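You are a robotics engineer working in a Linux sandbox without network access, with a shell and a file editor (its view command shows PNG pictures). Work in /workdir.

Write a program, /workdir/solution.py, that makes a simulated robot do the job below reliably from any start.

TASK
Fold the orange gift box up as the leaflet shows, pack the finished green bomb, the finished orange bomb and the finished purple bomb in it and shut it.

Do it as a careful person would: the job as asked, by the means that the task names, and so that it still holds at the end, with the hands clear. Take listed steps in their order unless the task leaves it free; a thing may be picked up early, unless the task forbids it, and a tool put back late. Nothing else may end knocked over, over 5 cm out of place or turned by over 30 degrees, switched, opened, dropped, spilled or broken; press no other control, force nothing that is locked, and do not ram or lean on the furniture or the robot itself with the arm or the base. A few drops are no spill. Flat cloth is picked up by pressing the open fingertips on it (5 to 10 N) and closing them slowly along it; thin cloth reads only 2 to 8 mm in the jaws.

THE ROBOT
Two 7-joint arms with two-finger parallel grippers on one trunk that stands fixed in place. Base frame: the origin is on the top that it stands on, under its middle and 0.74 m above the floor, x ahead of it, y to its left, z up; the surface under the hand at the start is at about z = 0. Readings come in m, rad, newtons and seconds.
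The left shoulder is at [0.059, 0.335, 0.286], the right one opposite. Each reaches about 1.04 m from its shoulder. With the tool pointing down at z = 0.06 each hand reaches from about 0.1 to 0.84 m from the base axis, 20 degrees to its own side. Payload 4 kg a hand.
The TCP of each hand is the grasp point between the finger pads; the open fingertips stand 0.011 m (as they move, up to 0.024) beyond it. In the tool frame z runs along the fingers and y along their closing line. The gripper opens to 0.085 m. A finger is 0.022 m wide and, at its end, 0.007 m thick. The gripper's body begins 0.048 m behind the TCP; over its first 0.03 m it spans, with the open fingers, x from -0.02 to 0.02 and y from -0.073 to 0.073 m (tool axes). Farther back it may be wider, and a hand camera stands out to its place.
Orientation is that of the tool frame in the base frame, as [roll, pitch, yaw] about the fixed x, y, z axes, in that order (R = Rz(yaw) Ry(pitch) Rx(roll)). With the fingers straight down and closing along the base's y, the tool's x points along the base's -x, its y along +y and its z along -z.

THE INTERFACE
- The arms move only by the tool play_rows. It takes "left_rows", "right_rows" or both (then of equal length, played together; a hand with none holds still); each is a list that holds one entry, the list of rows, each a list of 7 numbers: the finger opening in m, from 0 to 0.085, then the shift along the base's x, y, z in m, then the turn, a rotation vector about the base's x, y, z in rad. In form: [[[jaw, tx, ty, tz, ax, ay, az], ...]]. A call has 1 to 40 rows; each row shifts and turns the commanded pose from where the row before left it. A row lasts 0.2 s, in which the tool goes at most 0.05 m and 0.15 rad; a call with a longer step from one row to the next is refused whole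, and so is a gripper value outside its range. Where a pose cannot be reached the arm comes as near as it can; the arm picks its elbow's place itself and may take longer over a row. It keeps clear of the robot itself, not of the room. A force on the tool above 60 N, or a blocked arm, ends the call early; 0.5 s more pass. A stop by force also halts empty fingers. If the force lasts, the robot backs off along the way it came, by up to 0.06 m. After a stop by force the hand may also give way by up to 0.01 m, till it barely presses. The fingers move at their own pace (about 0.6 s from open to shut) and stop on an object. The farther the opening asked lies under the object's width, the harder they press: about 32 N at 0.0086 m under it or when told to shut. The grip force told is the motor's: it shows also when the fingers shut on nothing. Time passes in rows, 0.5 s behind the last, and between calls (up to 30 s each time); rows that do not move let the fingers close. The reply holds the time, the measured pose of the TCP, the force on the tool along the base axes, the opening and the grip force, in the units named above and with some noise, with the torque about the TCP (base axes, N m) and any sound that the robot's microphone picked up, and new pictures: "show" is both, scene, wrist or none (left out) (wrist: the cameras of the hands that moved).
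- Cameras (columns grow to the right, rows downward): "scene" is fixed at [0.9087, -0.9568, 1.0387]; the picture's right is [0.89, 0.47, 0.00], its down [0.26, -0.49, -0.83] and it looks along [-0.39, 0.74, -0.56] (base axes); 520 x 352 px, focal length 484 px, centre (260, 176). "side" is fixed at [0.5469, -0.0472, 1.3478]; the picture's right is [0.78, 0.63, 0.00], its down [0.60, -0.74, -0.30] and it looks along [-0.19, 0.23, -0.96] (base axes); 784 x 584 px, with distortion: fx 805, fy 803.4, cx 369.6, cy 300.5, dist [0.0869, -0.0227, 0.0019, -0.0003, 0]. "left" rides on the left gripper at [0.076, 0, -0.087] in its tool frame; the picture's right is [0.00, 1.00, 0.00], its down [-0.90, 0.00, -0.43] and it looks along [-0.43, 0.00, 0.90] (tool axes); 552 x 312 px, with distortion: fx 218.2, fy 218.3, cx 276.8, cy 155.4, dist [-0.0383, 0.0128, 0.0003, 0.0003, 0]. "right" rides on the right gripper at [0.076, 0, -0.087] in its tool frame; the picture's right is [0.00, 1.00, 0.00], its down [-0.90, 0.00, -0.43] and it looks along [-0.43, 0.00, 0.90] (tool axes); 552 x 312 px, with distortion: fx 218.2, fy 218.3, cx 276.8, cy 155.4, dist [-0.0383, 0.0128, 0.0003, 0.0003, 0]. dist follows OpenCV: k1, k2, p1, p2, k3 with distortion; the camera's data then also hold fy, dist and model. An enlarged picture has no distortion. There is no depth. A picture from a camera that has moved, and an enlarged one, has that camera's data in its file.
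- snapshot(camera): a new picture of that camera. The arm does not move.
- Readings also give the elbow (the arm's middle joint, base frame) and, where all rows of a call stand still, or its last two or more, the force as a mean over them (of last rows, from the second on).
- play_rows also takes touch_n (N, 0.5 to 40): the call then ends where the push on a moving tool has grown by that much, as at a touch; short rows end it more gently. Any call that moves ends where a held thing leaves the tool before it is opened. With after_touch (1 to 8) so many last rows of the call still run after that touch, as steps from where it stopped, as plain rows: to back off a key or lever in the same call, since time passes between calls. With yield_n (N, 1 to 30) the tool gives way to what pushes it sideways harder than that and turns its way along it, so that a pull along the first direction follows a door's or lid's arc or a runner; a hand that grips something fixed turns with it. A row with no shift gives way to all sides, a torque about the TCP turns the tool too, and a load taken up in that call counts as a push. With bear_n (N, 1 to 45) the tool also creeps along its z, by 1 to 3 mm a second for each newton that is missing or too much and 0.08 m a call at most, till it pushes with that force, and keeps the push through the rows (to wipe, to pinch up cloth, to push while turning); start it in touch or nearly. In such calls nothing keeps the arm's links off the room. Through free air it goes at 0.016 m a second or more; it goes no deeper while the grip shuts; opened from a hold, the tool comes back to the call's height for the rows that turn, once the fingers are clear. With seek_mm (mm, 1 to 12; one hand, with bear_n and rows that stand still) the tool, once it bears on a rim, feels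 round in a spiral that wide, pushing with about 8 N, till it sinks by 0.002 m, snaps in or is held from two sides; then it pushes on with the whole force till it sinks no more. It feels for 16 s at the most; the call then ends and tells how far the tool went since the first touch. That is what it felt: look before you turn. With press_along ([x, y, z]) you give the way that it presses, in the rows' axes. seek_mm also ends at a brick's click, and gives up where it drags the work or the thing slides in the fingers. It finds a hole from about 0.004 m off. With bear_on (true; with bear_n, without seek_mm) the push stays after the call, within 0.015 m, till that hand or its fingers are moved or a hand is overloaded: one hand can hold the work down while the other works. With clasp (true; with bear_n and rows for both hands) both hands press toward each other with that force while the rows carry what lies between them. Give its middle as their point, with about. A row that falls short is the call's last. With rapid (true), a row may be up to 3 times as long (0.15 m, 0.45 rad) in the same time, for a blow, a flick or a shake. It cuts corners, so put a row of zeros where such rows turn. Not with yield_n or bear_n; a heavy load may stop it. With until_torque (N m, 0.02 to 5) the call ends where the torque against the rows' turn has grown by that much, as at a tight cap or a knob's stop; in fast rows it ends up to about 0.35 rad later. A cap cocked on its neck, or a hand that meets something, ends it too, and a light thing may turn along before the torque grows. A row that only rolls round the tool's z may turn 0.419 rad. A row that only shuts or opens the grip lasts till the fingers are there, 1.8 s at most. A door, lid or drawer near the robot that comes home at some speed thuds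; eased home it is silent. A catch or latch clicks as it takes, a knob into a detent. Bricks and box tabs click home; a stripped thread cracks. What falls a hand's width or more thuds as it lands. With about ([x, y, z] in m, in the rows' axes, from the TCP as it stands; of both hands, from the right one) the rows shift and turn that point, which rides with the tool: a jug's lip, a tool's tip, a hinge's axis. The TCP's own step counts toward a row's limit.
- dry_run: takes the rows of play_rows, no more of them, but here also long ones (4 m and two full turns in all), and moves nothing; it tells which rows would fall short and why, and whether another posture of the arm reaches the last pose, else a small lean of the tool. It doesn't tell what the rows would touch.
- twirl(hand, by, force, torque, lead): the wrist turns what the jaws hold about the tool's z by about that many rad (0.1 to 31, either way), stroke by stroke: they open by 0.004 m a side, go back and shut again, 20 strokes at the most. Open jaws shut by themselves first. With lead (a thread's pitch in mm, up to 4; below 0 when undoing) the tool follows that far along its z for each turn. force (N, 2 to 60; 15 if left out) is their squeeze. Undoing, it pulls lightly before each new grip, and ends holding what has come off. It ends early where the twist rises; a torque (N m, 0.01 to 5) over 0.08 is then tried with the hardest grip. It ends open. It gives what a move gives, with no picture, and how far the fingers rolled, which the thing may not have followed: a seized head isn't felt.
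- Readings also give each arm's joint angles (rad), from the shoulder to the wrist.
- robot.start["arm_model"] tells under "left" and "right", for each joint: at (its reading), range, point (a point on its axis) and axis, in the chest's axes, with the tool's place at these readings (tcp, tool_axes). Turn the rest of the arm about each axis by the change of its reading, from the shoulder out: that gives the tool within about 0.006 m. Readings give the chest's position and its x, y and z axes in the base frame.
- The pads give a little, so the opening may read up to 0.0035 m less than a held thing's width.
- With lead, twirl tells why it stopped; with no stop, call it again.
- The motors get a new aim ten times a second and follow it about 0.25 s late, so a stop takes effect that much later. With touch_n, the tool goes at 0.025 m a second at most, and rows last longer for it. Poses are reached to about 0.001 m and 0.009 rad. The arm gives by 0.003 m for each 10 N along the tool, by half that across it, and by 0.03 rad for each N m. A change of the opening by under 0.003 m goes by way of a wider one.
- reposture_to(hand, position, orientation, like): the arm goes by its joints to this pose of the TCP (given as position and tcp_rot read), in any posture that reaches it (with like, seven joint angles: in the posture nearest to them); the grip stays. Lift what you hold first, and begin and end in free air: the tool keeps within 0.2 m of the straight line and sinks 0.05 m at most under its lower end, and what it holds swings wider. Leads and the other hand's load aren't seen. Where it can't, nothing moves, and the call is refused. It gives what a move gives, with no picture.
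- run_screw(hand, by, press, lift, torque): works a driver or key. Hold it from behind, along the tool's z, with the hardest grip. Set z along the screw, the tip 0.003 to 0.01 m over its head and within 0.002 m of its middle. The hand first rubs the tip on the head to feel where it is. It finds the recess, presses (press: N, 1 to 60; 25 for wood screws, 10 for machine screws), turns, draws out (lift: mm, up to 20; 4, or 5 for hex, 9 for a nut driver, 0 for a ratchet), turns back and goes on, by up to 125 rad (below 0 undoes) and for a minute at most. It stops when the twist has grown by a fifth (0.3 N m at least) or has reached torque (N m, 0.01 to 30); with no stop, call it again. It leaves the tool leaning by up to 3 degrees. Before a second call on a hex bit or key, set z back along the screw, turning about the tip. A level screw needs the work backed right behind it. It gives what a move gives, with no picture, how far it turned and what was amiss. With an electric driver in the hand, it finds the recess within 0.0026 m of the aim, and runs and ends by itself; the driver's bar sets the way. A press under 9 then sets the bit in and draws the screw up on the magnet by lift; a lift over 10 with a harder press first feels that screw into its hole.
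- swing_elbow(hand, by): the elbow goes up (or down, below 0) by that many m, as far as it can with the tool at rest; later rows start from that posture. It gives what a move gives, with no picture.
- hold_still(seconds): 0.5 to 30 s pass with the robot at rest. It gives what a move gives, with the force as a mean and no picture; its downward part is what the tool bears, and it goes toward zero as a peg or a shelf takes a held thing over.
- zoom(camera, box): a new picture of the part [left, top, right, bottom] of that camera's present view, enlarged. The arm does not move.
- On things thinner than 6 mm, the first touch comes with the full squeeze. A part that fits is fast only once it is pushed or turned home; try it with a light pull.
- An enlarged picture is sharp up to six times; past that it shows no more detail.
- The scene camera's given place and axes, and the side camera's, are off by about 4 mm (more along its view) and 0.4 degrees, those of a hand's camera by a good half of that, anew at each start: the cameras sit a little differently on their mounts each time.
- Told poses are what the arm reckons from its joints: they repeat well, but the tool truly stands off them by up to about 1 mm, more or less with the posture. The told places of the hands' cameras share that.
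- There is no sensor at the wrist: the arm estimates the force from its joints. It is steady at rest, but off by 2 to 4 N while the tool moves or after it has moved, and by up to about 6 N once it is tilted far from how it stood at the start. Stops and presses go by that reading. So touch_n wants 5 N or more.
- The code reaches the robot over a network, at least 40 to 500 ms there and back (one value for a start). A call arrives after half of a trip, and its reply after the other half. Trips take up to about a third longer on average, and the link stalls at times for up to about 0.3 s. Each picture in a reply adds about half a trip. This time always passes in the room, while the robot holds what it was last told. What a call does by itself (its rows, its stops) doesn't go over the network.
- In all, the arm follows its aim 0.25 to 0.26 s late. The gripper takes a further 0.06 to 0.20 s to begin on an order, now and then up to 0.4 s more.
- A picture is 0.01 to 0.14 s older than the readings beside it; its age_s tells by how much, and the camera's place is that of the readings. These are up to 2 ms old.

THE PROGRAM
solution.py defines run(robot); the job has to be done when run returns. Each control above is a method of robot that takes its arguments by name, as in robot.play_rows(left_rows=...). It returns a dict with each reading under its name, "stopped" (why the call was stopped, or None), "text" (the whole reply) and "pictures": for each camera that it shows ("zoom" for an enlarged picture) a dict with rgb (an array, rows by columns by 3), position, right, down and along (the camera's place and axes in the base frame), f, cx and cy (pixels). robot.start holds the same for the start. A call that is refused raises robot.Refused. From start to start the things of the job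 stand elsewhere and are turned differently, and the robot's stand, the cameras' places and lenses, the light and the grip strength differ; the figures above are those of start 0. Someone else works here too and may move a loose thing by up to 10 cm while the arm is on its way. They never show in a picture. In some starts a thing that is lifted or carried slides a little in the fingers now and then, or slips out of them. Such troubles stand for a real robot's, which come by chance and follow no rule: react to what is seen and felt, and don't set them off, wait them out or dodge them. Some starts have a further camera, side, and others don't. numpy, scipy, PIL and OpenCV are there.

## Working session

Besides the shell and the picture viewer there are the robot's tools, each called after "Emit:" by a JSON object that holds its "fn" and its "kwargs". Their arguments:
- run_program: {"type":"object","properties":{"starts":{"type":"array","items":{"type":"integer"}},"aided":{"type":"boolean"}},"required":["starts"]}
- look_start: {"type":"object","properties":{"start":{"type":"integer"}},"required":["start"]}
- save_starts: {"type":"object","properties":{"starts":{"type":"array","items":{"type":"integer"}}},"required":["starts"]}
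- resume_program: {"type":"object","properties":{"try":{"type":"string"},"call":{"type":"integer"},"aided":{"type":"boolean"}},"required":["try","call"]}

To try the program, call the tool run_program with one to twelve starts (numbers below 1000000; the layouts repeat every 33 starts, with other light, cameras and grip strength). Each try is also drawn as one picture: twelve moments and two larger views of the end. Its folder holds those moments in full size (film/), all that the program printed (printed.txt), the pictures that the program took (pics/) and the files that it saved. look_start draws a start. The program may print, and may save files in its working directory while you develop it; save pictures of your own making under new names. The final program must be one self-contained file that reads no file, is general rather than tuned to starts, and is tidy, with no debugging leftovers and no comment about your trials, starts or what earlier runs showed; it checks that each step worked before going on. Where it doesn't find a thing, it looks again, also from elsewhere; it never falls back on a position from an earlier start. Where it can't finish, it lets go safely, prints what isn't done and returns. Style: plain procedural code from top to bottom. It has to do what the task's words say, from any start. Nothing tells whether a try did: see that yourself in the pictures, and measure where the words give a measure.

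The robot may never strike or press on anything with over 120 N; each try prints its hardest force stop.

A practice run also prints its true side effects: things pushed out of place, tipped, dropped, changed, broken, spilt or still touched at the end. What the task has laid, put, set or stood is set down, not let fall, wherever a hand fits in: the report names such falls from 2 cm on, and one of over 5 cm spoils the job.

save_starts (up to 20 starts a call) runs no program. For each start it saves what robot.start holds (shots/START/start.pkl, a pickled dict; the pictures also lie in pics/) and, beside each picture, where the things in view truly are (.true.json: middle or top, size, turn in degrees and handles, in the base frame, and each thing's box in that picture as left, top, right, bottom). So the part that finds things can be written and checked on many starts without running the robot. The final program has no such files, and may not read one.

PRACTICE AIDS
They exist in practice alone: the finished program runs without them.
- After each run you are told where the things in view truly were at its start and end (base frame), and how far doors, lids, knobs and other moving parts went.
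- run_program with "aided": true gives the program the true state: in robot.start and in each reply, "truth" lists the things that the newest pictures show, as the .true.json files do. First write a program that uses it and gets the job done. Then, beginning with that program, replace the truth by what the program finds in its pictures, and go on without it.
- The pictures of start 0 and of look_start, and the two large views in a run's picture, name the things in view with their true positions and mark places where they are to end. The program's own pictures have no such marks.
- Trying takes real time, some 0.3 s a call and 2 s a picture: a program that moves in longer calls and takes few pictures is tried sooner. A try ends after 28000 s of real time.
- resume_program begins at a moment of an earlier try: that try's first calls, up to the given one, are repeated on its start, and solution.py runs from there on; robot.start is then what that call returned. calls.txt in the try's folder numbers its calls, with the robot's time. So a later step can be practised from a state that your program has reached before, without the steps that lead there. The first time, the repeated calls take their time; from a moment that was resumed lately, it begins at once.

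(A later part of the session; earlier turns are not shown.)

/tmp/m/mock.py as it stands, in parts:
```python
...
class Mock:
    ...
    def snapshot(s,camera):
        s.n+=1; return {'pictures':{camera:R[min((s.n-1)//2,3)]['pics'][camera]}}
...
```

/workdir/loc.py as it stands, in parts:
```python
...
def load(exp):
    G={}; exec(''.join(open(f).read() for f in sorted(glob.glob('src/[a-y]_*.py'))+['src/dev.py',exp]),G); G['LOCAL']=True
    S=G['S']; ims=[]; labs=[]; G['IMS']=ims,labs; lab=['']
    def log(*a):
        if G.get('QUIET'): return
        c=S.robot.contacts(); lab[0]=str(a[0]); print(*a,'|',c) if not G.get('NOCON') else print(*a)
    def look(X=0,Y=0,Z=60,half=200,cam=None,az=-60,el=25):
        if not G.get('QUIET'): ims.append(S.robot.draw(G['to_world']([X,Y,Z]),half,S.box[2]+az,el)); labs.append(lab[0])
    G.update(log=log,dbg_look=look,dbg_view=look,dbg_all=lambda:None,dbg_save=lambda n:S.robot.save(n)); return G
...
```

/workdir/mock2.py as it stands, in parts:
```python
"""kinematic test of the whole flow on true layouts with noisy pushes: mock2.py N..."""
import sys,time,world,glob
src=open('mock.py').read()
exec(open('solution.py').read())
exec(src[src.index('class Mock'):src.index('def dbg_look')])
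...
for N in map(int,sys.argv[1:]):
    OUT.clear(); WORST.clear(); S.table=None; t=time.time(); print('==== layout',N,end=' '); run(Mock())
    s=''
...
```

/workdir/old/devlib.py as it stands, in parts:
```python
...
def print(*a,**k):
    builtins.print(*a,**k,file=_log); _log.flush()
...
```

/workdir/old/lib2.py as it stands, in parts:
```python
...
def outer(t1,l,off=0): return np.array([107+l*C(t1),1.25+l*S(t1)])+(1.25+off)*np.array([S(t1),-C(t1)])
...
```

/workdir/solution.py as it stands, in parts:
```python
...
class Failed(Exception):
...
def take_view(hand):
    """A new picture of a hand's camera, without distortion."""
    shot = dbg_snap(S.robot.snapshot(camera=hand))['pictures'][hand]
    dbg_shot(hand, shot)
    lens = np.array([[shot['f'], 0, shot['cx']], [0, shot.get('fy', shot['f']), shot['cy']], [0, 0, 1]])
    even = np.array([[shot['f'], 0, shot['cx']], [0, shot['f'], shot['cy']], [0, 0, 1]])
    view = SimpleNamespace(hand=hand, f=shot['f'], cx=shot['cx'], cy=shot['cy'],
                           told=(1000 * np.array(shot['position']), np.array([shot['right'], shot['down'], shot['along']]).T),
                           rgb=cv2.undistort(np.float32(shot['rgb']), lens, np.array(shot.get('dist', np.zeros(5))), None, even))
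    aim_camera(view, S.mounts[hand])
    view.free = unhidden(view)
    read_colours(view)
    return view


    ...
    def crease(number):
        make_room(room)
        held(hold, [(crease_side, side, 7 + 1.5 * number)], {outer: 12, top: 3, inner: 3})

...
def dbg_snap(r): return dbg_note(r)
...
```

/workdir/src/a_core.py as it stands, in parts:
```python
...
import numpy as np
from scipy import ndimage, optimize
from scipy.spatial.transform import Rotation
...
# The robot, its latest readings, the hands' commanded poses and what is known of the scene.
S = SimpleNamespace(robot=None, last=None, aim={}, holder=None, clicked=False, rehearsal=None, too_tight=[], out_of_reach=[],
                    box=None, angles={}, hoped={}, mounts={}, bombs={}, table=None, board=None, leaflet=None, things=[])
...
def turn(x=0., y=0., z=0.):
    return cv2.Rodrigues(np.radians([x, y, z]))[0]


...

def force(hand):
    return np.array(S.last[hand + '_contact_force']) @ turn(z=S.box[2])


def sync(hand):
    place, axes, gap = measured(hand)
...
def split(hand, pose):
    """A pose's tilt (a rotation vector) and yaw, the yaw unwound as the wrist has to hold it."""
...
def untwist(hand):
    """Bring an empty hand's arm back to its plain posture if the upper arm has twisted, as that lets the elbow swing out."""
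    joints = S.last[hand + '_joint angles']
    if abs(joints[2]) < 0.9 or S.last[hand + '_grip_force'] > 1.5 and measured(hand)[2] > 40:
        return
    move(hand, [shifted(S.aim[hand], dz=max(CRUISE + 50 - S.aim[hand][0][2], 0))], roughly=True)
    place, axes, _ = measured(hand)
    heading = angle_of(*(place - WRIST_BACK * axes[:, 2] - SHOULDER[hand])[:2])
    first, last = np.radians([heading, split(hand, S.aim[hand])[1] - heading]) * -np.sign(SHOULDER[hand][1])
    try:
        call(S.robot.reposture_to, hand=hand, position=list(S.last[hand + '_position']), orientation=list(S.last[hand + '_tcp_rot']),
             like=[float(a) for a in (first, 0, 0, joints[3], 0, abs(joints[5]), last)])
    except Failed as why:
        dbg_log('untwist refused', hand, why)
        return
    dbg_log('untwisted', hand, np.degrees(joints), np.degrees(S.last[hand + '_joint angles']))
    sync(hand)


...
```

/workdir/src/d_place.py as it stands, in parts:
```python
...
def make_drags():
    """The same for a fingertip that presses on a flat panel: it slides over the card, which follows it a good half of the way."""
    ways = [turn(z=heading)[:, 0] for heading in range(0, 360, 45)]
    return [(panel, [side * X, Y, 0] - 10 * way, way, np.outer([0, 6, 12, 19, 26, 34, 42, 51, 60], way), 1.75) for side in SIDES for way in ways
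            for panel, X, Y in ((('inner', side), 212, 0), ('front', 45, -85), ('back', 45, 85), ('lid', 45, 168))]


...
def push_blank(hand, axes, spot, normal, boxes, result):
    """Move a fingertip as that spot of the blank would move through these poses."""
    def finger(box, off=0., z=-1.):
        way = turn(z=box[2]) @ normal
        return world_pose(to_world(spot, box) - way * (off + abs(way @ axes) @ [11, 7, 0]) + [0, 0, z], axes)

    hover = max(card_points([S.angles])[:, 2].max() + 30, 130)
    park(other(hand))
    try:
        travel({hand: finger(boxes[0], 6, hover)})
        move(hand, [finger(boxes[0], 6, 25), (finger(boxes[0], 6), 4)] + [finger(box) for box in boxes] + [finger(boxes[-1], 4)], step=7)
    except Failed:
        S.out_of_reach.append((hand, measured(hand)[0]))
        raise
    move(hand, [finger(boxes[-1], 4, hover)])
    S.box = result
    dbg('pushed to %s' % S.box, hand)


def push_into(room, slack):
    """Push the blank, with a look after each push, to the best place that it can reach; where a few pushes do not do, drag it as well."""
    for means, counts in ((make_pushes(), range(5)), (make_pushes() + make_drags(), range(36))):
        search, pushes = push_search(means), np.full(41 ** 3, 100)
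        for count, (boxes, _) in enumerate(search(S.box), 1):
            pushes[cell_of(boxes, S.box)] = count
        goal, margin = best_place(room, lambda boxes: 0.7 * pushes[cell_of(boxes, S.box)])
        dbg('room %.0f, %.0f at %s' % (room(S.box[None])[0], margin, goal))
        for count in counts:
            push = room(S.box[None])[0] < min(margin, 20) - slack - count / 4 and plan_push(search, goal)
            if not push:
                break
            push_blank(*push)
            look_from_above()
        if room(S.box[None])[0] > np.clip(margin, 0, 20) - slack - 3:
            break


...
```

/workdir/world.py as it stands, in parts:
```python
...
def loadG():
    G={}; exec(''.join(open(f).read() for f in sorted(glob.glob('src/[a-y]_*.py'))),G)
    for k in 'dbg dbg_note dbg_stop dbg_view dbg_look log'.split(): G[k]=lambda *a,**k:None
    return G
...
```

```bash
cd /workdir; cat runs/067_start2/log.txt; cat /tmp/m/m1.txt; cat src/f_shut.py
```

```text
front [ 37.9 -92.1   0. ] [0.7 0.7 0. ] (np.float64(91.68658924596343), 'left') from [ 229. -287.   95.]
pushed to [ 183.  -248.4   95. ] l [ 59 -72 130] F[-1 1 -1] g0 [175 -246 102] 
want [ 183.  -248.4   95. ] got [ 175. -246.  102.] 34.8
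back [-55.  85.   0.] [1. 0. 0.] (np.float64(-124.93078080506845), 'left') from [ 175. -246.  102.]
lid [-37.9 175.1   0. ] [-0.7 -0.7  0. ] (np.float64(-120.51362572696169), 'left') from [ 175. -246.  102.]
('inner', 1) [204.9   7.1   0. ] [ 0.7 -0.7  0. ] (np.float64(25.214013085709198), 'left') from [ 175. -246.  102.]
pushed to [ 207.7 -195.7  102. ] l [225 -15 130] F[-0 1 -0] g0 [209 -182 98] 
want [ 207.7 -195.7  102. ] got [ 209. -182.   98.] 49.4
==== layout 25 The box is folded, packed and shut.
  room -42, 15 at [ 290 -220 56.5] ppppp
  room -47, 15 at [ 290 -220 56.5] pDpDpDp creas-fron creas-back (back wall (175, 38, 30) -1 [1, -1]) stand-wall
  room -19, 26 at [ 242.5 -192 89.5] ppppp
  room -31, 24 at [ 210 -194 88] pDp stand-wall
  room -17, 24 at [ 265 -169 93.5] c turni-ears
  room -176, 24 at [205 260 66.5] cc turni-ears
  room -40, 24 at [247.5 360 68 ] cc creas-side rolli-side
  room -21, 24 at [230 200 92] c creas-side rolli-side
  room 8, 24 at [225 217 86.5] c turni-wing
  room -108, 25 at [237.5 212 105 ] c turni-wing creas-the
  room -65, 24 at [277.5 -66 -57.5] cc (grip green left 0 62) packi-gree (grip orange left 0 -98) packi-oran (grip purple left 0 -148) packi-purp bendi-lid shutt-the
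  cpu 71 clock 1397 
  ! reach fold_front_wall<held (-1, 'r', array([ 228., -161.,   39.])) 
  ! reach travel<views_from_above (-5, 'r', array([284., 279., 300.])) 
  ! reach travel<carry (-34, 'r', array([284., 313., 300.]))
==== layout 30 The box is folded, packed and shut.
  room -32, 15 at [297.5 206 118 ] ppppp
  room -96, 15 at [297.5 206 118 ] pppDppDppD creas-fron creas-back (back wall (215, 38, -45) 1 [-1, -1]) stand-wall
  room 0, 25 at [250 198 90.5] 
  room 0, 25 at [250 198 90.5]  stand-wall
  room -54, 24 at [255 222 76.5] c turni-ears
  room -97, 20 at [260 360 85] c turni-ears
  room -15, 20 at [225 182 90.5] c creas-side rolli-side
  room -62, 24 at [272.5 309 72 ] c creas-side rolli-side turni-wing
  room -31, 27 at [262.5 342 90.5] c turni-wing
  room -38, 24 at [247.5 165 90.5] c creas-the
  room -68, 17 at [275 223 113.5] c (grip green left 20 33) packi-gree (grip orange left 20 74) packi-oran (grip purple right 0 24) packi-purp bendi-lid shutt-the
  cpu 82 clock 1287 
  ! reach travel<push_blank (-34, 'r', array([324., 298., 300.])) 
  ! reach travel<views_from_above (-2, 'r', array([312., 265., 300.])) 
  ! reach pick_up<pack (-39, 'r', array([ 229., -433.,   50.])) 
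  ! reach close_on_bomb<pick_up (-38, 'r', array([ 229., -433.,   54.]))


# ---------------------------------------------------------------- shutting
# The hand of `side` works on the lid, while a fingertip of the other hand backs the box.

def backstop(side, X, Y):
    return at(-side, X, Y, 44, lean=62, fwd=-11, x=11)


def way_behind(side):
    return [shifted(backstop(side, 135, 68), dz=110), backstop(side, 130, 68), backstop(side, 66, 68)]


def on_tuck(lid, tuck, s):
    """Y and Z of the spot on the tuck's outer face that lies s from its crease."""
    a = lid + tuck
    return np.array([53 - 98.9 * sin(lid) - s * sin(a) + 1.25 * cos(a), 69.45 + 98.9 * cos(lid) + s * cos(a) + 1.25 * sin(a)])


def bend_lid(side, lid0, tuck0):
    """Bring the lid forward and the tuck in with one fingertip, on the tuck's end and then on its face, and hold them so."""
    def finger(a):
        tuck = np.interp(a, [lid0 + tuck0, max(lid0 + tuck0 + 10, 60), 90, 140], [tuck0, 75, 93, 121])
        fwd = np.interp(a, [40, 110, 160], [-28, 0, 8])
        s, x = (63, 10) if a - fwd < 90 else (42, -11)
        return at(side, -50, *on_tuck(a - tuck, tuck, s), lean=5, fwd=fwd, x=x)

    hand, stopper, first, way = arm(side), arm(-side), lid0 + tuck0, way_behind(side)
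    play([{hand: at(side, 200, -40, 260), stopper: way[0]}, {hand: at(side, -50, -10, 270, lean=5), stopper: way[1]}])
    move(hand, [shifted(finger(first - 12), dz=40)] + [(finger(first - a), 2) for a in (12, 8, 4, 0)]
         + [finger(a) for a in np.arange(first + 3, 101, 3)])
    dbg('upright', hand)
    play([{stopper: way[2]}, {stopper: backstop(side, 66, 53), 'rows': 5}] + [{hand: finger(a)} for a in range(102, 167, 3)] + [{'rows': 30}])
    dbg('bent', hand)
    move(hand, [(at(side, -50, -85, 110, lean=5), 10), at(side, -45, -90, 180, lean=5), at(side, 100, -80, 220, lean=8)])
    play([{stopper: pose} for pose in way[::-1]] + [{hand: ready(side), stopper: ready(-side)}])


def shut_lid(side, yaw, lid0, tuck0):
    """With the open hand astride the lid's edge, the front finger guides the tuck inside the front wall and the rear one presses the lid home."""
    def astride(front, rear):
        span = np.subtract(rear, front)
        return at(side, -35, *(front + span / 2), yaw, lean=3, fwd=angle_of(*span), gap=np.hypot(*span))

    def guiding(lid, tuck, s, gap=84):
        fwd = np.interp(lid + tuck, [90, 170, 187], [-10, 12, 20])
        return astride(on_tuck(lid, tuck, s), on_tuck(lid, tuck, s) + gap * np.array([cos(fwd), sin(fwd)]))

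    def on_lid(lid):
        return np.array([51 - 43 * sin(lid) + 1.25 * cos(lid), 69.45 + 43 * cos(lid) + 1.25 * sin(lid)])

    hand, stopper, way = arm(side), arm(-side), way_behind(side)
    start, entry = guiding(min(lid0, 62) - 4, tuck0 - 10, 45), np.interp(lid0, [40, 50], [48, 40]) if lid0 + tuck0 < 150 else 62
    play([{hand: at(side, 100, -40, 240, yaw, gap=84), stopper: way[0]}, {hand: shifted(start, dz=220 - start[0][2]), stopper: way[1]},
          {stopper: way[2], 'rows': 4}])
    sync(stopper)
    play([{stopper: backstop(side, 66, 52), 'rows': 5}, {hand: start}])
    dbg('stopper', stopper)
    move(hand, [guiding(min(lid0, 62) * (1 - t * t) + entry * t * t, tuck0 + (121 - tuck0) * t, 45 - 9 * t) for t in np.linspace(0, 1, 22)])
    dbg('entry', hand)
    move(hand, [guiding(lid, 121, 36, 84 - 30 * t) for t, lid in zip(np.linspace(0, 1, 10), np.linspace(entry, 65, 10))])
    dbg('inside', hand)
    dbg('stopper', stopper)
    move(hand, [(astride([-39, 79], on_lid(71)), 5)])
    dbg('lid pressed', hand)
    move(hand, [(astride([-62, 77], on_lid(71)), 6)])
    dbg('handed over', hand)
    move(hand, [(astride([-68, 72], on_lid(84)), 6), (astride([-68, 64], on_lid(96)), 6)])
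    dbg('home', hand)
    move(hand, [(astride([-51, 63], on_lid(96)), 6), (astride([-51, 63], on_lid(96)), 40)])
    dbg('held', hand)
    move(hand, [(astride([-64, 64], on_lid(96)), 4), (astride([-64, 85], [8, 85]), 8), astride([-64, 160], [8, 160])])
    play([{stopper: pose} for pose in way[::-1]] + [{hand: ready(side), stopper: ready(-side)}])
```

```bash
cd /workdir; cat /tmp/m/m1.txt | grep -v '^  !' | sed -n '26,200p' | grep -E '====|pp|D|FAILED|cpu' | cut -c1-200; python3 - <<'E'
def sub(f,a,b):
    s=open(f).read(); assert s.count(a)==1,(f,a,s.count(a)); open(f,'w').write(s.replace(a,b))
f='src/d_place.py'
sub(f,"np.outer([0, 6, 12, 19, 26, 34, 42, 51, 60], way), 1.75)","np.outer([0, 7, 15, 24, 34, 45, 56, 68, 80], way), 1.5)")
sub(f,"which follows it a good half of the way","which follows it two thirds of the way")
sub(f,"""            if not push:
                break
            push_blank(*push)
""","""            if not push or not S.pushes_left:
                break
            S.pushes_left -= 1
            push_blank(*push)
""")
sub('src/a_core.py',"clicked=False, rehearsal=None,","clicked=False, rehearsal=None, pushes_left=60,")
sub('mock2.py',"OUT.clear(); WORST.clear();","S.pushes_left=60; S.out_of_reach=[]; OUT.clear(); WORST.clear();")
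E
cat > final.py <<'E'
"""builds the final solution.py from src/ without the development calls"""
import glob,re,ast,sys
HEAD='''"""Fold the gift box from its flat blank, pack the three bombs in it and shut it.

The hands' cameras follow a model of the card: its pose on the table and the angle of each crease. Before each step the box is
pushed or carried to where the arms have room for it; after each step it is looked at again, and the step is repeated if need be."""
'''
s=''.join(open(f).read() for f in sorted(glob.glob('src/[a-y]_*.py')))
s=s.replace("dbg_snap(S.robot.snapshot(camera=hand))","S.robot.snapshot(camera=hand)")
s=re.sub(r"except Failed as why:\n(\s+)dbg_log\([^\n]*\n\s+(continue|return)",r"except Failed:\n\1\2",s)
s='\n'.join(l for l in s.split('\n') if not re.match(r'\s*dbg\w*\(',l))
assert 'dbg' not in s
s=HEAD+s.rstrip('\n')+'\n'
t=ast.parse(s)
top={n.name for n in t.body if isinstance(n,(ast.FunctionDef,ast.ClassDef))}|{x.id for n in t.body if isinstance(n,ast.Assign) for g in n.targets for x in ast.walk(g) if isinstance(x,ast.Name)}|{a.asname or a.name for n in t.body if isinstance(n,(ast.Import,ast.ImportFrom)) for a in n.names}
used={x.id for x in ast.walk(t) if isinstance(x,ast.Name) and isinstance(x.ctx,ast.Load)}
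print('unused top',top-used-{'run'})
import builtins
for f in t.body:
    if isinstance(f,ast.FunctionDef):
        st={x.id for x in ast.walk(f) if isinstance(x,ast.Name) and isinstance(x.ctx,ast.Store)}|{x.name for x in ast.walk(f) if isinstance(x,ast.ExceptHandler) and x.name}|{x.name for x in ast.walk(f) if isinstance(x,ast.FunctionDef) and x is not f}
        ar={x.arg for x in ast.walk(f) if isinstance(x,ast.arg)}
        ld={x.id for x in ast.walk(f) if isinstance(x,ast.Name) and isinstance(x.ctx,ast.Load)}
        if (st|ar)-ld-{'_','number'}: print('unused in',f.name,(st|ar)-ld-{'_'})
        if ld-st-ar-top-set(dir(builtins)): print('UNDEFINED in',f.name,ld-st-ar-top-set(dir(builtins)))
open(sys.argv[1] if sys.argv[1:] else 'solution.py','w').write(s); print(len(s.split('\n')),'lines, longest',max(map(len,s.split('\n'))))
E
python3 final.py /tmp/final.py; grep -n -i -E 'trial|start [0-9]|run [0-9]|earlier|layout|open\(' /tmp/final.py; grep -n '#' /tmp/final.py | grep -v -- '-----' | cut -c1-200
```

```text
  cpu 82 clock 1287 
==== layout 14 The box is folded, packed and shut.
  room -28, 12 at [ 285 -214 52] ppppp
  room -28, 12 at [ 285 -214 52] pDpp creas-fron creas-back (back wall (215, 25, 30) -1 [1, -1]) stand-wall
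  room -14, 25 at [ 220 -129 91] pDppDp stand-wall
  cpu 69 clock 1245 
unused top {'force', 'optimize'}
2025 lines, longest 174
18:BOMB_TILTS = (62, 110)  # a fallen bomb rests on its cup's side, or on the cup's rim and the ball
19:CRUISE = 300.  # the TCP's height at which a hand and its load pass over the open lid
21:# The robot, its latest readings, the hands' commanded poses and what is known of the scene.
428:# The trunk, its foot and the arms' bases, each with what lies behind it, as a map of distances and a height.
499:    standing = np.clip((0.475 - green / red) / 0.05, -1, 1) * (view.card > 0)  # card that stands upright shows a deeper orange
903:# In these steps `side` is the side of the box that the working hand comes from; the other hand holds the box.
1129:# A `room` is a function that tells, for many poses of the box, how far some steps stay from all limits (-inf once it is under `least`).
1131:# Balls that cover a hand: x, y and the distance behind the fingertips in the tool frame, and the radius.
1720:# The hand of `side` works on the lid, while a fingertip of the other hand backs the box.
```

```bash
cd /workdir; python3 - <<'E'
def sub(f,a,b):
    s=open(f).read(); assert s.count(a)==1,(f,a,s.count(a)); open(f,'w').write(s.replace(a,b))
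F='''def force(hand):
    return np.array(S.last[hand + '_contact_force']) @ turn(z=S.box[2])


'''
sub('src/a_core.py',F,''); open('src/dev.py','a').write(F)
sub('src/a_core.py','import ndimage, optimize','import ndimage')
E
python3 final.py; mkdir -p old/src_068; cp src/* old/src_068/; cp solution.py old/final_068.py; mkdir -p /tmp/m2; cp mock*.py world.py tables.json /tmp/m2/; ln -sfn /workdir/shots /tmp/m2/shots; ln -sfn /workdir/runs /tmp/m2/runs; cat solution.py src/dev.py watch.py > /tmp/m2/solution.py; cd /tmp/m2; timeout 200 python3 mock2.py 25 | cut -c1-200 | tail -8; cat /tmp/m/m1.txt | grep -v '^  !' | sed -n '40,200p' | grep -E '====|pp|D|FAILED|cpu' | cut -c1-200
```

```text
unused top set()
2021 lines, longest 174
==== layout 25 The box is folded, packed and shut.
DDDD
  cpu 71 clock 1348 
  ! reach travel<views_from_above (-5, 'r', array([284., 279., 300.])) 
  ! reach travel<carry (-34, 'r', array([284., 313., 300.]))
==== layout 18 The box is folded, packed and shut.
  room -40, 26 at [415 349 95] ppppp
  room -64, 26 at [415 349 95] pppp creas-fron creas-back (back wall (175, 25, 0) -1 [-1, 1]) stand-wall
  cpu 92 clock 1222 
```

```bash
cd /workdir; pkill -f mock2.py
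cmp solution.py old/final_068.py
```

```text
(no output)
```

Emit:
{"fn": "run_program", "kwargs": {"starts": [201,204,207,211,212,213,217,219,223,228,229,230], "aided": false}}

```text
start 201: the program ran to its end; ended at 1040 s after 401 calls; force stops 0; side effects: none; picture: runs/068_start201/film.png
truly, at the start (base frame, m): orange gift box middle [0.397, -0.177, 0.001], turned 58.0 degrees; finished green bomb middle [0.357, 0.205, 0.038], turned 63.0 degrees; orange gift box inside top [0.394, -0.174, 0.003], turned 58.0 degrees; finished orange bomb middle [0.285, 0.259, 0.038], turned 41.0 degrees; finished purple bomb middle [0.213, 0.314, 0.038], turned 58.0 degrees; orange gift box front wall middle [0.469, -0.222, 0.001], turned to 0.0 degrees (shut 90.0, open 0.0); orange gift box right outer wall middle [0.473, -0.057, 0.001], turned to -0.0 degrees (shut 90.0, open 0.0); orange gift box right front ear middle [0.536, -0.115, 0.001], turned to -0.0 degrees (shut 90.0, open 0.0); orange gift box back wall middle [0.325, -0.131, 0.001], turned to -0.0 degrees (shut 90.0, open 0.0); gift board middle [0.285, 0.259, 0.006], turned 53.0 degrees; orange gift box right back ear middle [0.394, -0.025, 0.001], turned to 0.0 degrees (shut 90.0, open 0.0); orange gift box right wall top middle [0.493, -0.026, 0.001], turned to -0.0 degrees (shut 90.0, open 0.0); orange gift box right inner wall middle [0.513, 0.005, 0.001], turned to -0.0 degrees (shut 90.0, open 0.0); orange gift box left front ear middle [0.4, -0.329, 0.001], turned to -0.0 degrees (shut 90.0, open 0.0); orange gift box left outer wall middle [0.321, -0.296, 0.001], turned to -0.0 degrees (shut 90.0, open 0.0); orange gift box lid middle [0.254, -0.086, 0.001],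 turned to -0.0 degrees (shut 90.0, open 0.0)
truly, at the end (base frame, m): orange gift box middle [0.39, -0.209, 0.001], turned 80.0 degrees; finished green bomb middle [0.406, -0.151, 0.029], turned 106.0 degrees; finished orange bomb middle [0.383, -0.268, 0.029], turned 100.0 degrees; finished purple bomb middle [0.393, -0.208, 0.029], turned 96.0 degrees; orange gift box right wall top middle [0.409, -0.106, 0.07], turned to 83.9 degrees (shut 90.0, open 0.0); orange gift box left wall top middle [0.372, -0.311, 0.07], turned to 90.2 degrees (shut 90.0, open 0.0); orange gift box right front ear middle [0.437, -0.111, 0.034], turned to 89.5 degrees (shut 90.0, open 0.0); orange gift box right lid wing middle [0.406, -0.112, 0.042], turned to 89.2 degrees (shut 90.0, open 0.0); orange gift box left front ear middle [0.4, -0.316, 0.034], turned to 89.5 degrees (shut 90.0, open 0.0); orange gift box right outer wall middle [0.41, -0.103, 0.036], turned to 89.6 degrees (shut 90.0, open 0.0); orange gift box left lid wing middle [0.371, -0.304, 0.042], turned to 90.4 degrees (shut 90.0, open 0.0); orange gift box left outer wall middle [0.371, -0.314, 0.036], turned to 89.6 degrees (shut 90.0, open 0.0); orange gift box right inner wall middle [0.409, -0.109, 0.037], turned to 95.5 degrees (shut 90.0, open 0.0); orange gift box left inner wall middle [0.372, -0.308, 0.036], turned to 89.2 degrees (shut 90.0, open 0.0); orange gift box right back ear middle [0.381, -0.101, 0.034], turned to 89.5 degrees (shut 90.0, open 0.0); orange gift box left back ear middle [0.344, -0.306, 0.034], turned to 89.5 degrees (shut 90.0, open 0.0)
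truly, parts that move: orange gift box front wall turns from 90 (shut) to 0 (open) degrees: 0 at the start, 0 to 152.8 on the way, 90 at the end; orange gift box right outer wall turns from 90 (shut) to 0 (open) degrees: -0 at the start, -0.1 to 90.4 on the way, 89.6 at the end; orange gift box right front ear turns from 90 (shut) to 0 (open) degrees: -0 at the start, -38.7 to 158.2 on the way, 89.5 at the end; orange gift box back wall turns from 90 (shut) to 0 (open) degrees: -0 at the start, -0 to 152.1 on the way, 90.4 at the end; orange gift box right back ear turns from 90 (shut) to 0 (open) degrees: 0 at the start, -37 to 156.5 on the way, 89.5 at the end; orange gift box right wall top turns from 90 (shut) to 0 (open) degrees: -0 at the start, -2 to 100.3 on the way, 83.9 at the end; orange gift box right inner wall turns from 90 (shut) to 0 (open) degrees: -0 at the start, -0 to 108 on the way, 95.5 at the end; orange gift box left front ear turns from 90 (shut) to 0 (open) degrees: -0 at the start, -38.7 to 161.5 on the way, 89.5 at the end
The box is folded, packed and shut.

start 204: the program ran to its end; ended at 1216 s after 449 calls; force stops 0; side effects: none; picture: runs/068_start204/film.png
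truly, at the start (base frame, m): orange gift box middle [0.31, -0.227, 0.001], turned 61.0 degrees; finished green bomb middle [0.393, 0.239, 0.038], turned 96.0 degrees; orange gift box inside top [0.307, -0.225, 0.003], turned 61.0 degrees; finished orange bomb middle [0.303, 0.245, 0.038], turned 74.0 degrees; finished purple bomb middle [0.213, 0.252, 0.038], turned 91.0 degrees; orange gift box right front ear middle [0.445, -0.156, 0.001], turned to -0.0 degrees (shut 90.0, open 0.0); orange gift box right outer wall middle [0.379, -0.103, 0.001], turned to -0.0 degrees (shut 90.0, open 0.0); orange gift box right wall top middle [0.397, -0.07, 0.001], turned to -0.0 degrees (shut 90.0, open 0.0); orange gift box right inner wall middle [0.415, -0.039, 0.001], turned to -0.0 degrees (shut 90.0, open 0.0); orange gift box front wall middle [0.385, -0.268, 0.001], turned to 0.0 degrees (shut 90.0, open 0.0); orange gift box right back ear middle [0.299, -0.075, 0.001], turned to 0.0 degrees (shut 90.0, open 0.0); gift board middle [0.303, 0.245, 0.006], turned 86.0 degrees; orange gift box back wall middle [0.236, -0.185, 0.001], turned to -0.0 degrees (shut 90.0, open 0.0); orange gift box right lid wing middle [0.222, -0.037, 0.001], turned to 0.0 degrees (shut 90.0, open 0.0); orange gift box left front ear middle [0.322, -0.378, 0.001], turned to -0.0 degrees (shut 90.0, open 0.0); orange gift box lid middle [0.162, -0.144, 0.001], turned to -0.0 degrees (shut 90.0, open 0.0)
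truly, at the end (base frame, m): orange gift box middle [0.353, -0.169, 0.001], turned 73.0 degrees; finished green bomb middle [0.371, -0.112, 0.029], turned 99.0 degrees; orange gift box inside top [0.349, -0.168, 0.003], turned 73.0 degrees; finished orange bomb middle [0.327, -0.231, 0.029], turned 100.0 degrees; finished purple bomb middle [0.357, -0.173, 0.029], turned 98.0 degrees; orange gift box right wall top middle [0.383, -0.069, 0.07], turned to 84.4 degrees (shut 90.0, open 0.0); orange gift box left wall top middle [0.323, -0.269, 0.07], turned to 92.0 degrees (shut 90.0, open 0.0); orange gift box left front ear middle [0.35, -0.278, 0.034], turned to 89.5 degrees (shut 90.0, open 0.0); orange gift box right front ear middle [0.411, -0.078, 0.034], turned to 89.5 degrees (shut 90.0, open 0.0); orange gift box right lid wing middle [0.379, -0.075, 0.042], turned to 89.2 degrees (shut 90.0, open 0.0); orange gift box right outer wall middle [0.384, -0.067, 0.036], turned to 89.6 degrees (shut 90.0, open 0.0); orange gift box left lid wing middle [0.323, -0.261, 0.042], turned to 91.6 degrees (shut 90.0, open 0.0); orange gift box left outer wall middle [0.322, -0.272, 0.036], turned to 89.6 degrees (shut 90.0, open 0.0); orange gift box right inner wall middle [0.383, -0.073, 0.037], turned to 95.0 degrees (shut 90.0, open 0.0); orange gift box left inner wall middle [0.324, -0.266, 0.036], turned to 87.4 degrees (shut 90.0, open 0.0); orange gift box right back ear middle [0.356, -0.061, 0.034], turned to 89.5 degrees (shut 90.0, open 0.0)
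truly, parts that move: orange gift box right front ear turns from 90 (shut) to 0 (open) degrees: -0 at the start, -37.8 to 158.4 on the way, 89.5 at the end; orange gift box right outer wall turns from 90 (shut) to 0 (open) degrees: -0 at the start, -0.1 to 90.4 on the way, 89.6 at the end; orange gift box right wall top turns from 90 (shut) to 0 (open) degrees: -0 at the start, -2 to 100.3 on the way, 84.4 at the end; orange gift box right inner wall turns from 90 (shut) to 0 (open) degrees: -0 at the start, -0 to 108.8 on the way, 95 at the end; orange gift box front wall turns from 90 (shut) to 0 (open) degrees: 0 at the start, -0.1 to 152.6 on the way, 90 at the end; orange gift box right back ear turns from 90 (shut) to 0 (open) degrees: 0 at the start, -41.9 to 159.5 on the way, 89.5 at the end; orange gift box back wall turns from 90 (shut) to 0 (open) degrees: -0 at the start, -0 to 153.4 on the way, 90.4 at the end; orange gift box right lid wing turns from 90 (shut) to 0 (open) degrees: 0 at the start, -0.1 to 172 on the way, 89.2 at the end
The box is folded, packed and shut.

start 207: the program ran to its end; ended at 1259 s after 440 calls; force stops 0; side effects: none; picture: runs/068_start207/film.png
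truly, at the start (base frame, m): orange gift box middle [0.231, -0.212, 0.001], turned 112.0 degrees; finished green bomb middle [0.399, 0.231, 0.038], turned 117.0 degrees; orange gift box inside top [0.228, -0.214, 0.003], turned 112.0 degrees; finished orange bomb middle [0.313, 0.204, 0.038], turned 95.0 degrees; finished purple bomb middle [0.227, 0.177, 0.038], turned 112.0 degrees; gift board middle [0.313, 0.204, 0.006], turned 107.0 degrees; orange gift box front wall middle [0.31, -0.181, 0.001], turned to 0.0 degrees (shut 90.0, open 0.0); orange gift box left front ear middle [0.356, -0.299, 0.001], turned to -0.0 degrees (shut 90.0, open 0.0); orange gift box right front ear middle [0.262, -0.064, 0.001], turned to -0.0 degrees (shut 90.0, open 0.0); orange gift box left outer wall middle [0.284, -0.344, 0.001], turned to -0.0 degrees (shut 90.0, open 0.0); orange gift box left wall top middle [0.298, -0.378, 0.001], turned to -0.0 degrees (shut 90.0, open 0.0); orange gift box right outer wall middle [0.178, -0.081, 0.001], turned to -0.0 degrees (shut 90.0, open 0.0); orange gift box left inner wall middle [0.312, -0.412, 0.001], turned to -0.0 degrees (shut 90.0, open 0.0); orange gift box right inner wall middle [0.151, -0.013, 0.001], turned to -0.0 degrees (shut 90.0, open 0.0); orange gift box back wall middle [0.152, -0.245, 0.001], turned to -0.0 degrees (shut 90.0, open 0.0)
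truly, at the end (base frame, m): orange gift box middle [0.399, -0.108, 0.001], turned 96.0 degrees; finished green bomb middle [0.391, -0.047, 0.029], turned 126.0 degrees; orange gift box inside top [0.395, -0.108, 0.003], turned 96.0 degrees; finished orange bomb middle [0.409, -0.167, 0.029], turned 118.0 degrees; finished purple bomb middle [0.398, -0.108, 0.029], turned 115.0 degrees; orange gift box left wall top middle [0.409, -0.212, 0.07], turned to 92.4 degrees (shut 90.0, open 0.0); orange gift box right wall top middle [0.389, -0.004, 0.07], turned to 88.4 degrees (shut 90.0, open 0.0); orange gift box left front ear middle [0.438, -0.209, 0.034], turned to 89.5 degrees (shut 90.0, open 0.0); orange gift box right front ear middle [0.417, -0.001, 0.034], turned to 89.5 degrees (shut 90.0, open 0.0); orange gift box left lid wing middle [0.407, -0.205, 0.042], turned to 89.4 degrees (shut 90.0, open 0.0); orange gift box left outer wall middle [0.41, -0.214, 0.036], turned to 89.6 degrees (shut 90.0, open 0.0); orange gift box right lid wing middle [0.387, -0.011, 0.042], turned to 89.2 degrees (shut 90.0, open 0.0); orange gift box right outer wall middle [0.388, -0.001, 0.036], turned to 89.6 degrees (shut 90.0, open 0.0); orange gift box left inner wall middle [0.409, -0.208, 0.036], turned to 87.0 degrees (shut 90.0, open 0.0); orange gift box right inner wall middle [0.389, -0.007, 0.037], turned to 91.0 degrees (shut 90.0, open 0.0); orange gift box left back ear middle [0.381, -0.214, 0.034], turned to 89.5 degrees (shut 90.0, open 0.0)
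truly, parts that move: orange gift box front wall turns from 90 (shut) to 0 (open) degrees: 0 at the start, 0 to 149.4 on the way, 89.8 at the end; orange gift box left front ear turns from 90 (shut) to 0 (open) degrees: -0 at the start, -27 to 158.6 on the way, 89.5 at the end; orange gift box right front ear turns from 90 (shut) to 0 (open) degrees: -0 at the start, -27 to 158.9 on the way, 89.5 at the end; orange gift box left outer wall turns from 90 (shut) to 0 (open) degrees: -0 at the start, -0 to 90.4 on the way, 89.6 at the end; orange gift box left wall top turns from 90 (shut) to 0 (open) degrees: -0 at the start, -1.9 to 100.7 on the way, 92.4 at the end; orange gift box right outer wall turns from 90 (shut) to 0 (open) degrees: -0 at the start, -0 to 90.4 on the way, 89.6 at the end; orange gift box left inner wall turns from 90 (shut) to 0 (open) degrees: -0 at the start, -0.1 to 98.1 on the way, 87 at the end; orange gift box right inner wall turns from 90 (shut) to 0 (open) degrees: -0 at the start, -0 to 95.2 on the way, 91 at the end
The box is folded, packed and shut.

start 211: the program ran to its end; ended at 1330 s after 441 calls; force stops 0; side effects: none; picture: runs/068_start211/film.png
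truly, at the start (base frame, m): orange gift box middle [0.309, -0.044, 0.001], turned 117.0 degrees; finished green bomb middle [0.306, 0.407, 0.038], turned -169.0 degrees; orange gift box inside top [0.305, -0.046, 0.003], turned 117.0 degrees; finished orange bomb middle [0.307, 0.317, 0.038], turned 169.0 degrees; finished purple bomb middle [0.308, 0.227, 0.038], turned -174.0 degrees; orange gift box front wall middle [0.385, -0.005, 0.001], turned to 0.0 degrees (shut 90.0, open 0.0); orange gift box left front ear middle [0.441, -0.118, 0.001], turned to -0.0 degrees (shut 90.0, open 0.0); orange gift box right front ear middle [0.326, 0.107, 0.001], turned to -0.0 degrees (shut 90.0, open 0.0); orange gift box left outer wall middle [0.373, -0.17, 0.001], turned to -0.0 degrees (shut 90.0, open 0.0); orange gift box back wall middle [0.233, -0.083, 0.001], turned to -0.0 degrees (shut 90.0, open 0.0); orange gift box right outer wall middle [0.244, 0.082, 0.001], turned to -0.0 degrees (shut 90.0, open 0.0); gift board middle [0.307, 0.317, 0.006], turned -179.0 degrees; orange gift box left wall top middle [0.39, -0.203, 0.001], turned to -0.0 degrees (shut 90.0, open 0.0); orange gift box right wall top middle [0.227, 0.115, 0.001], turned to -0.0 degrees (shut 90.0, open 0.0); orange gift box left back ear middle [0.292, -0.195, 0.001], turned to 0.0 degrees (shut 90.0, open 0.0); orange gift box right back ear middle [0.176, 0.031, 0.001], turned to 0.0 degrees (shut 90.0, open 0.0)
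truly, at the end (base frame, m): orange gift box middle [0.402, -0.109, 0.001], turned 94.0 degrees; finished green bomb middle [0.396, -0.043, 0.029], turned -134.0 degrees; orange gift box inside top [0.398, -0.11, 0.003], turned 94.0 degrees; finished orange bomb middle [0.399, -0.176, 0.029], turned -116.0 degrees; finished purple bomb middle [0.402, -0.11, 0.029], turned -133.0 degrees; orange gift box left wall top middle [0.409, -0.214, 0.07], turned to 86.3 degrees (shut 90.0, open 0.0); orange gift box right wall top middle [0.394, -0.005, 0.07], turned to 87.4 degrees (shut 90.0, open 0.0); orange gift box left front ear middle [0.438, -0.211, 0.034], turned to 89.5 degrees (shut 90.0, open 0.0); orange gift box left lid wing middle [0.407, -0.206, 0.042], turned to 91.9 degrees (shut 90.0, open 0.0); orange gift box left outer wall middle [0.41, -0.216, 0.036], turned to 89.6 degrees (shut 90.0, open 0.0); orange gift box right front ear middle [0.423, -0.003, 0.034], turned to 89.5 degrees (shut 90.0, open 0.0); orange gift box left inner wall middle [0.409, -0.21, 0.037], turned to 93.1 degrees (shut 90.0, open 0.0); orange gift box right lid wing middle [0.393, -0.012, 0.042], turned to 89.2 degrees (shut 90.0, open 0.0); orange gift box right outer wall middle [0.394, -0.002, 0.036], turned to 89.6 degrees (shut 90.0, open 0.0); orange gift box right inner wall middle [0.394, -0.009, 0.037], turned to 92.0 degrees (shut 90.0, open 0.0); orange gift box right back ear middle [0.366, -0.007, 0.033], turned to 89.5 degrees (shut 90.0, open 0.0)
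truly, parts that move: orange gift box front wall turns from 90 (shut) to 0 (open) degrees: 0 at the start, 0 to 150.3 on the way, 89.2 at the end; orange gift box left front ear turns from 90 (shut) to 0 (open) degrees: -0 at the start, -27.6 to 158.1 on the way, 89.5 at the end; orange gift box right front ear turns from 90 (shut) to 0 (open) degrees: -0 at the start, -27.6 to 155.4 on the way, 89.5 at the end; orange gift box left outer wall turns from 90 (shut) to 0 (open) degrees: -0 at the start, -0.1 to 90.4 on the way, 89.6 at the end; orange gift box back wall turns from 90 (shut) to 0 (open) degrees: -0 at the start, -0.1 to 154.9 on the way, 91.1 at the end; orange gift box right outer wall turns from 90 (shut) to 0 (open) degrees: -0 at the start, -0.1 to 90.4 on the way, 89.6 at the end; orange gift box left wall top turns from 90 (shut) to 0 (open) degrees: -0 at the start, -2.1 to 100.5 on the way, 86.3 at the end; orange gift box right wall top turns from 90 (shut) to 0 (open) degrees: -0 at the start, -0.1 to 100.5 on the way, 87.4 at the end
The box is folded, packed and shut.

start 212: the program ran to its end; ended at 1603 s after 609 calls; force stops 0; side effects: none; picture: runs/068_start212/film.png
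truly, at the start (base frame, m): orange gift box middle [0.204, -0.101, 0.001], turned 58.0 degrees; finished green bomb middle [0.393, 0.2, 0.038], turned -130.0 degrees; orange gift box inside top [0.201, -0.099, 0.003], turned 58.0 degrees; finished orange bomb middle [0.451, 0.131, 0.038], turned -152.0 degrees; finished purple bomb middle [0.509, 0.062, 0.038], turned -135.0 degrees; gift board middle [0.451, 0.131, 0.006], turned -140.0 degrees; orange gift box right inner wall middle [0.32, 0.081, 0.001], turned to -0.0 degrees (shut 90.0, open 0.0); orange gift box front wall middle [0.276, -0.146, 0.001], turned to 0.0 degrees (shut 90.0, open 0.0); orange gift box right front ear middle [0.343, -0.039, 0.001], turned to -0.0 degrees (shut 90.0, open 0.0); orange gift box right wall top middle [0.3, 0.05, 0.001], turned to -0.0 degrees (shut 90.0, open 0.0); orange gift box right outer wall middle [0.28, 0.019, 0.001], turned to -0.0 degrees (shut 90.0, open 0.0); orange gift box left front ear middle [0.207, -0.253, 0.001], turned to -0.0 degrees (shut 90.0, open 0.0); orange gift box right back ear middle [0.201, 0.051, 0.001], turned to 0.0 degrees (shut 90.0, open 0.0); orange gift box left outer wall middle [0.128, -0.22, 0.001], turned to -0.0 degrees (shut 90.0, open 0.0); orange gift box right lid wing middle [0.127, 0.094, 0.001], turned to 0.0 degrees (shut 90.0, open 0.0); orange gift box back wall middle [0.132, -0.055, 0.001], turned to -0.0 degrees (shut 90.0, open 0.0)
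truly, at the end (base frame, m): orange gift box middle [0.307, 0.041, 0.001], turned 129.0 degrees; finished green bomb middle [0.269, 0.098, 0.029], turned -76.0 degrees; orange gift box inside top [0.304, 0.038, 0.003], turned 129.0 degrees; finished orange bomb middle [0.342, -0.014, 0.029], turned -115.0 degrees; finished purple bomb middle [0.306, 0.042, 0.029], turned -132.0 degrees; orange gift box left wall top middle [0.373, -0.04, 0.07], turned to 87.9 degrees (shut 90.0, open 0.0); orange gift box right wall top middle [0.241, 0.121, 0.07], turned to 89.3 degrees (shut 90.0, open 0.0); orange gift box left front ear middle [0.395, -0.022, 0.034], turned to 89.5 degrees (shut 90.0, open 0.0); orange gift box left lid wing middle [0.366, -0.034, 0.042], turned to 93.5 degrees (shut 90.0, open 0.0); orange gift box left outer wall middle [0.375, -0.042, 0.036], turned to 89.6 degrees (shut 90.0, open 0.0); orange gift box left inner wall middle [0.371, -0.038, 0.037], turned to 91.5 degrees (shut 90.0, open 0.0); orange gift box right front ear middle [0.263, 0.14, 0.034], turned to 89.5 degrees (shut 90.0, open 0.0); orange gift box left back ear middle [0.351, -0.058, 0.033], turned to 89.5 degrees (shut 90.0, open 0.0); orange gift box right lid wing middle [0.244, 0.115, 0.042], turned to 89.2 degrees (shut 90.0, open 0.0); orange gift box right outer wall middle [0.239, 0.124, 0.036], turned to 89.6 degrees (shut 90.0, open 0.0); orange gift box right inner wall middle [0.243, 0.119, 0.036], turned to 90.1 degrees (shut 90.0, open 0.0)
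truly, parts that move: orange gift box right inner wall turns from 90 (shut) to 0 (open) degrees: -0 at the start, -0.5 to 109.3 on the way, 90.1 at the end; orange gift box front wall turns from 90 (shut) to 0 (open) degrees: 0 at the start, 0 to 153 on the way, 89.2 at the end; orange gift box right front ear turns from 90 (shut) to 0 (open) degrees: -0 at the start, -39.7 to 160.3 on the way, 89.5 at the end; orange gift box right wall top turns from 90 (shut) to 0 (open) degrees: -0 at the start, -1.9 to 100.6 on the way, 89.3 at the end; orange gift box right outer wall turns from 90 (shut) to 0 (open) degrees: -0 at the start, -0.1 to 90.4 on the way, 89.6 at the end; orange gift box left front ear turns from 90 (shut) to 0 (open) degrees: -0 at the start, -39.7 to 159.8 on the way, 89.5 at the end; orange gift box right back ear turns from 90 (shut) to 0 (open) degrees: 0 at the start, -46.7 to 159.2 on the way, 89.5 at the end; orange gift box left outer wall turns from 90 (shut) to 0 (open) degrees: -0 at the start, -0 to 90.4 on the way, 89.6 at the end
Trouble in packing the green bomb: the green bomb is no longer where it was
The box is folded, packed and shut.

start 213: the program ran to its end; ended at 1311 s after 469 calls; force stops 0; side effects: none; picture: runs/068_start213/film.png
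truly, at the start (base frame, m): orange gift box middle [0.275, -0.306, 0.001], turned 68.0 degrees; finished green bomb middle [0.204, 0.135, 0.038], turned 81.0 degrees; orange gift box inside top [0.271, -0.304, 0.003], turned 68.0 degrees; finished orange bomb middle [0.119, 0.164, 0.038], turned 59.0 degrees; finished purple bomb middle [0.034, 0.193, 0.038], turned 76.0 degrees; orange gift box left front ear middle [0.304, -0.455, 0.001], turned to -0.0 degrees (shut 90.0, open 0.0); orange gift box front wall middle [0.354, -0.338, 0.001], turned to 0.0 degrees (shut 90.0, open 0.0); orange gift box right inner wall middle [0.356, -0.107, 0.001], turned to -0.0 degrees (shut 90.0, open 0.0); orange gift box right wall top middle [0.343, -0.14, 0.001], turned to -0.0 degrees (shut 90.0, open 0.0); orange gift box left outer wall middle [0.221, -0.437, 0.001], turned to -0.0 degrees (shut 90.0, open 0.0); orange gift box left wall top middle [0.207, -0.471, 0.001], turned to -0.0 degrees (shut 90.0, open 0.0); orange gift box right front ear middle [0.401, -0.22, 0.001], turned to -0.0 degrees (shut 90.0, open 0.0); orange gift box left inner wall middle [0.193, -0.504, 0.001], turned to -0.0 degrees (shut 90.0, open 0.0); orange gift box right outer wall middle [0.329, -0.175, 0.001], turned to -0.0 degrees (shut 90.0, open 0.0); orange gift box left back ear middle [0.149, -0.391, 0.001], turned to 0.0 degrees (shut 90.0, open 0.0); orange gift box back wall middle [0.196, -0.273, 0.001], turned to -0.0 degrees (shut 90.0, open 0.0)
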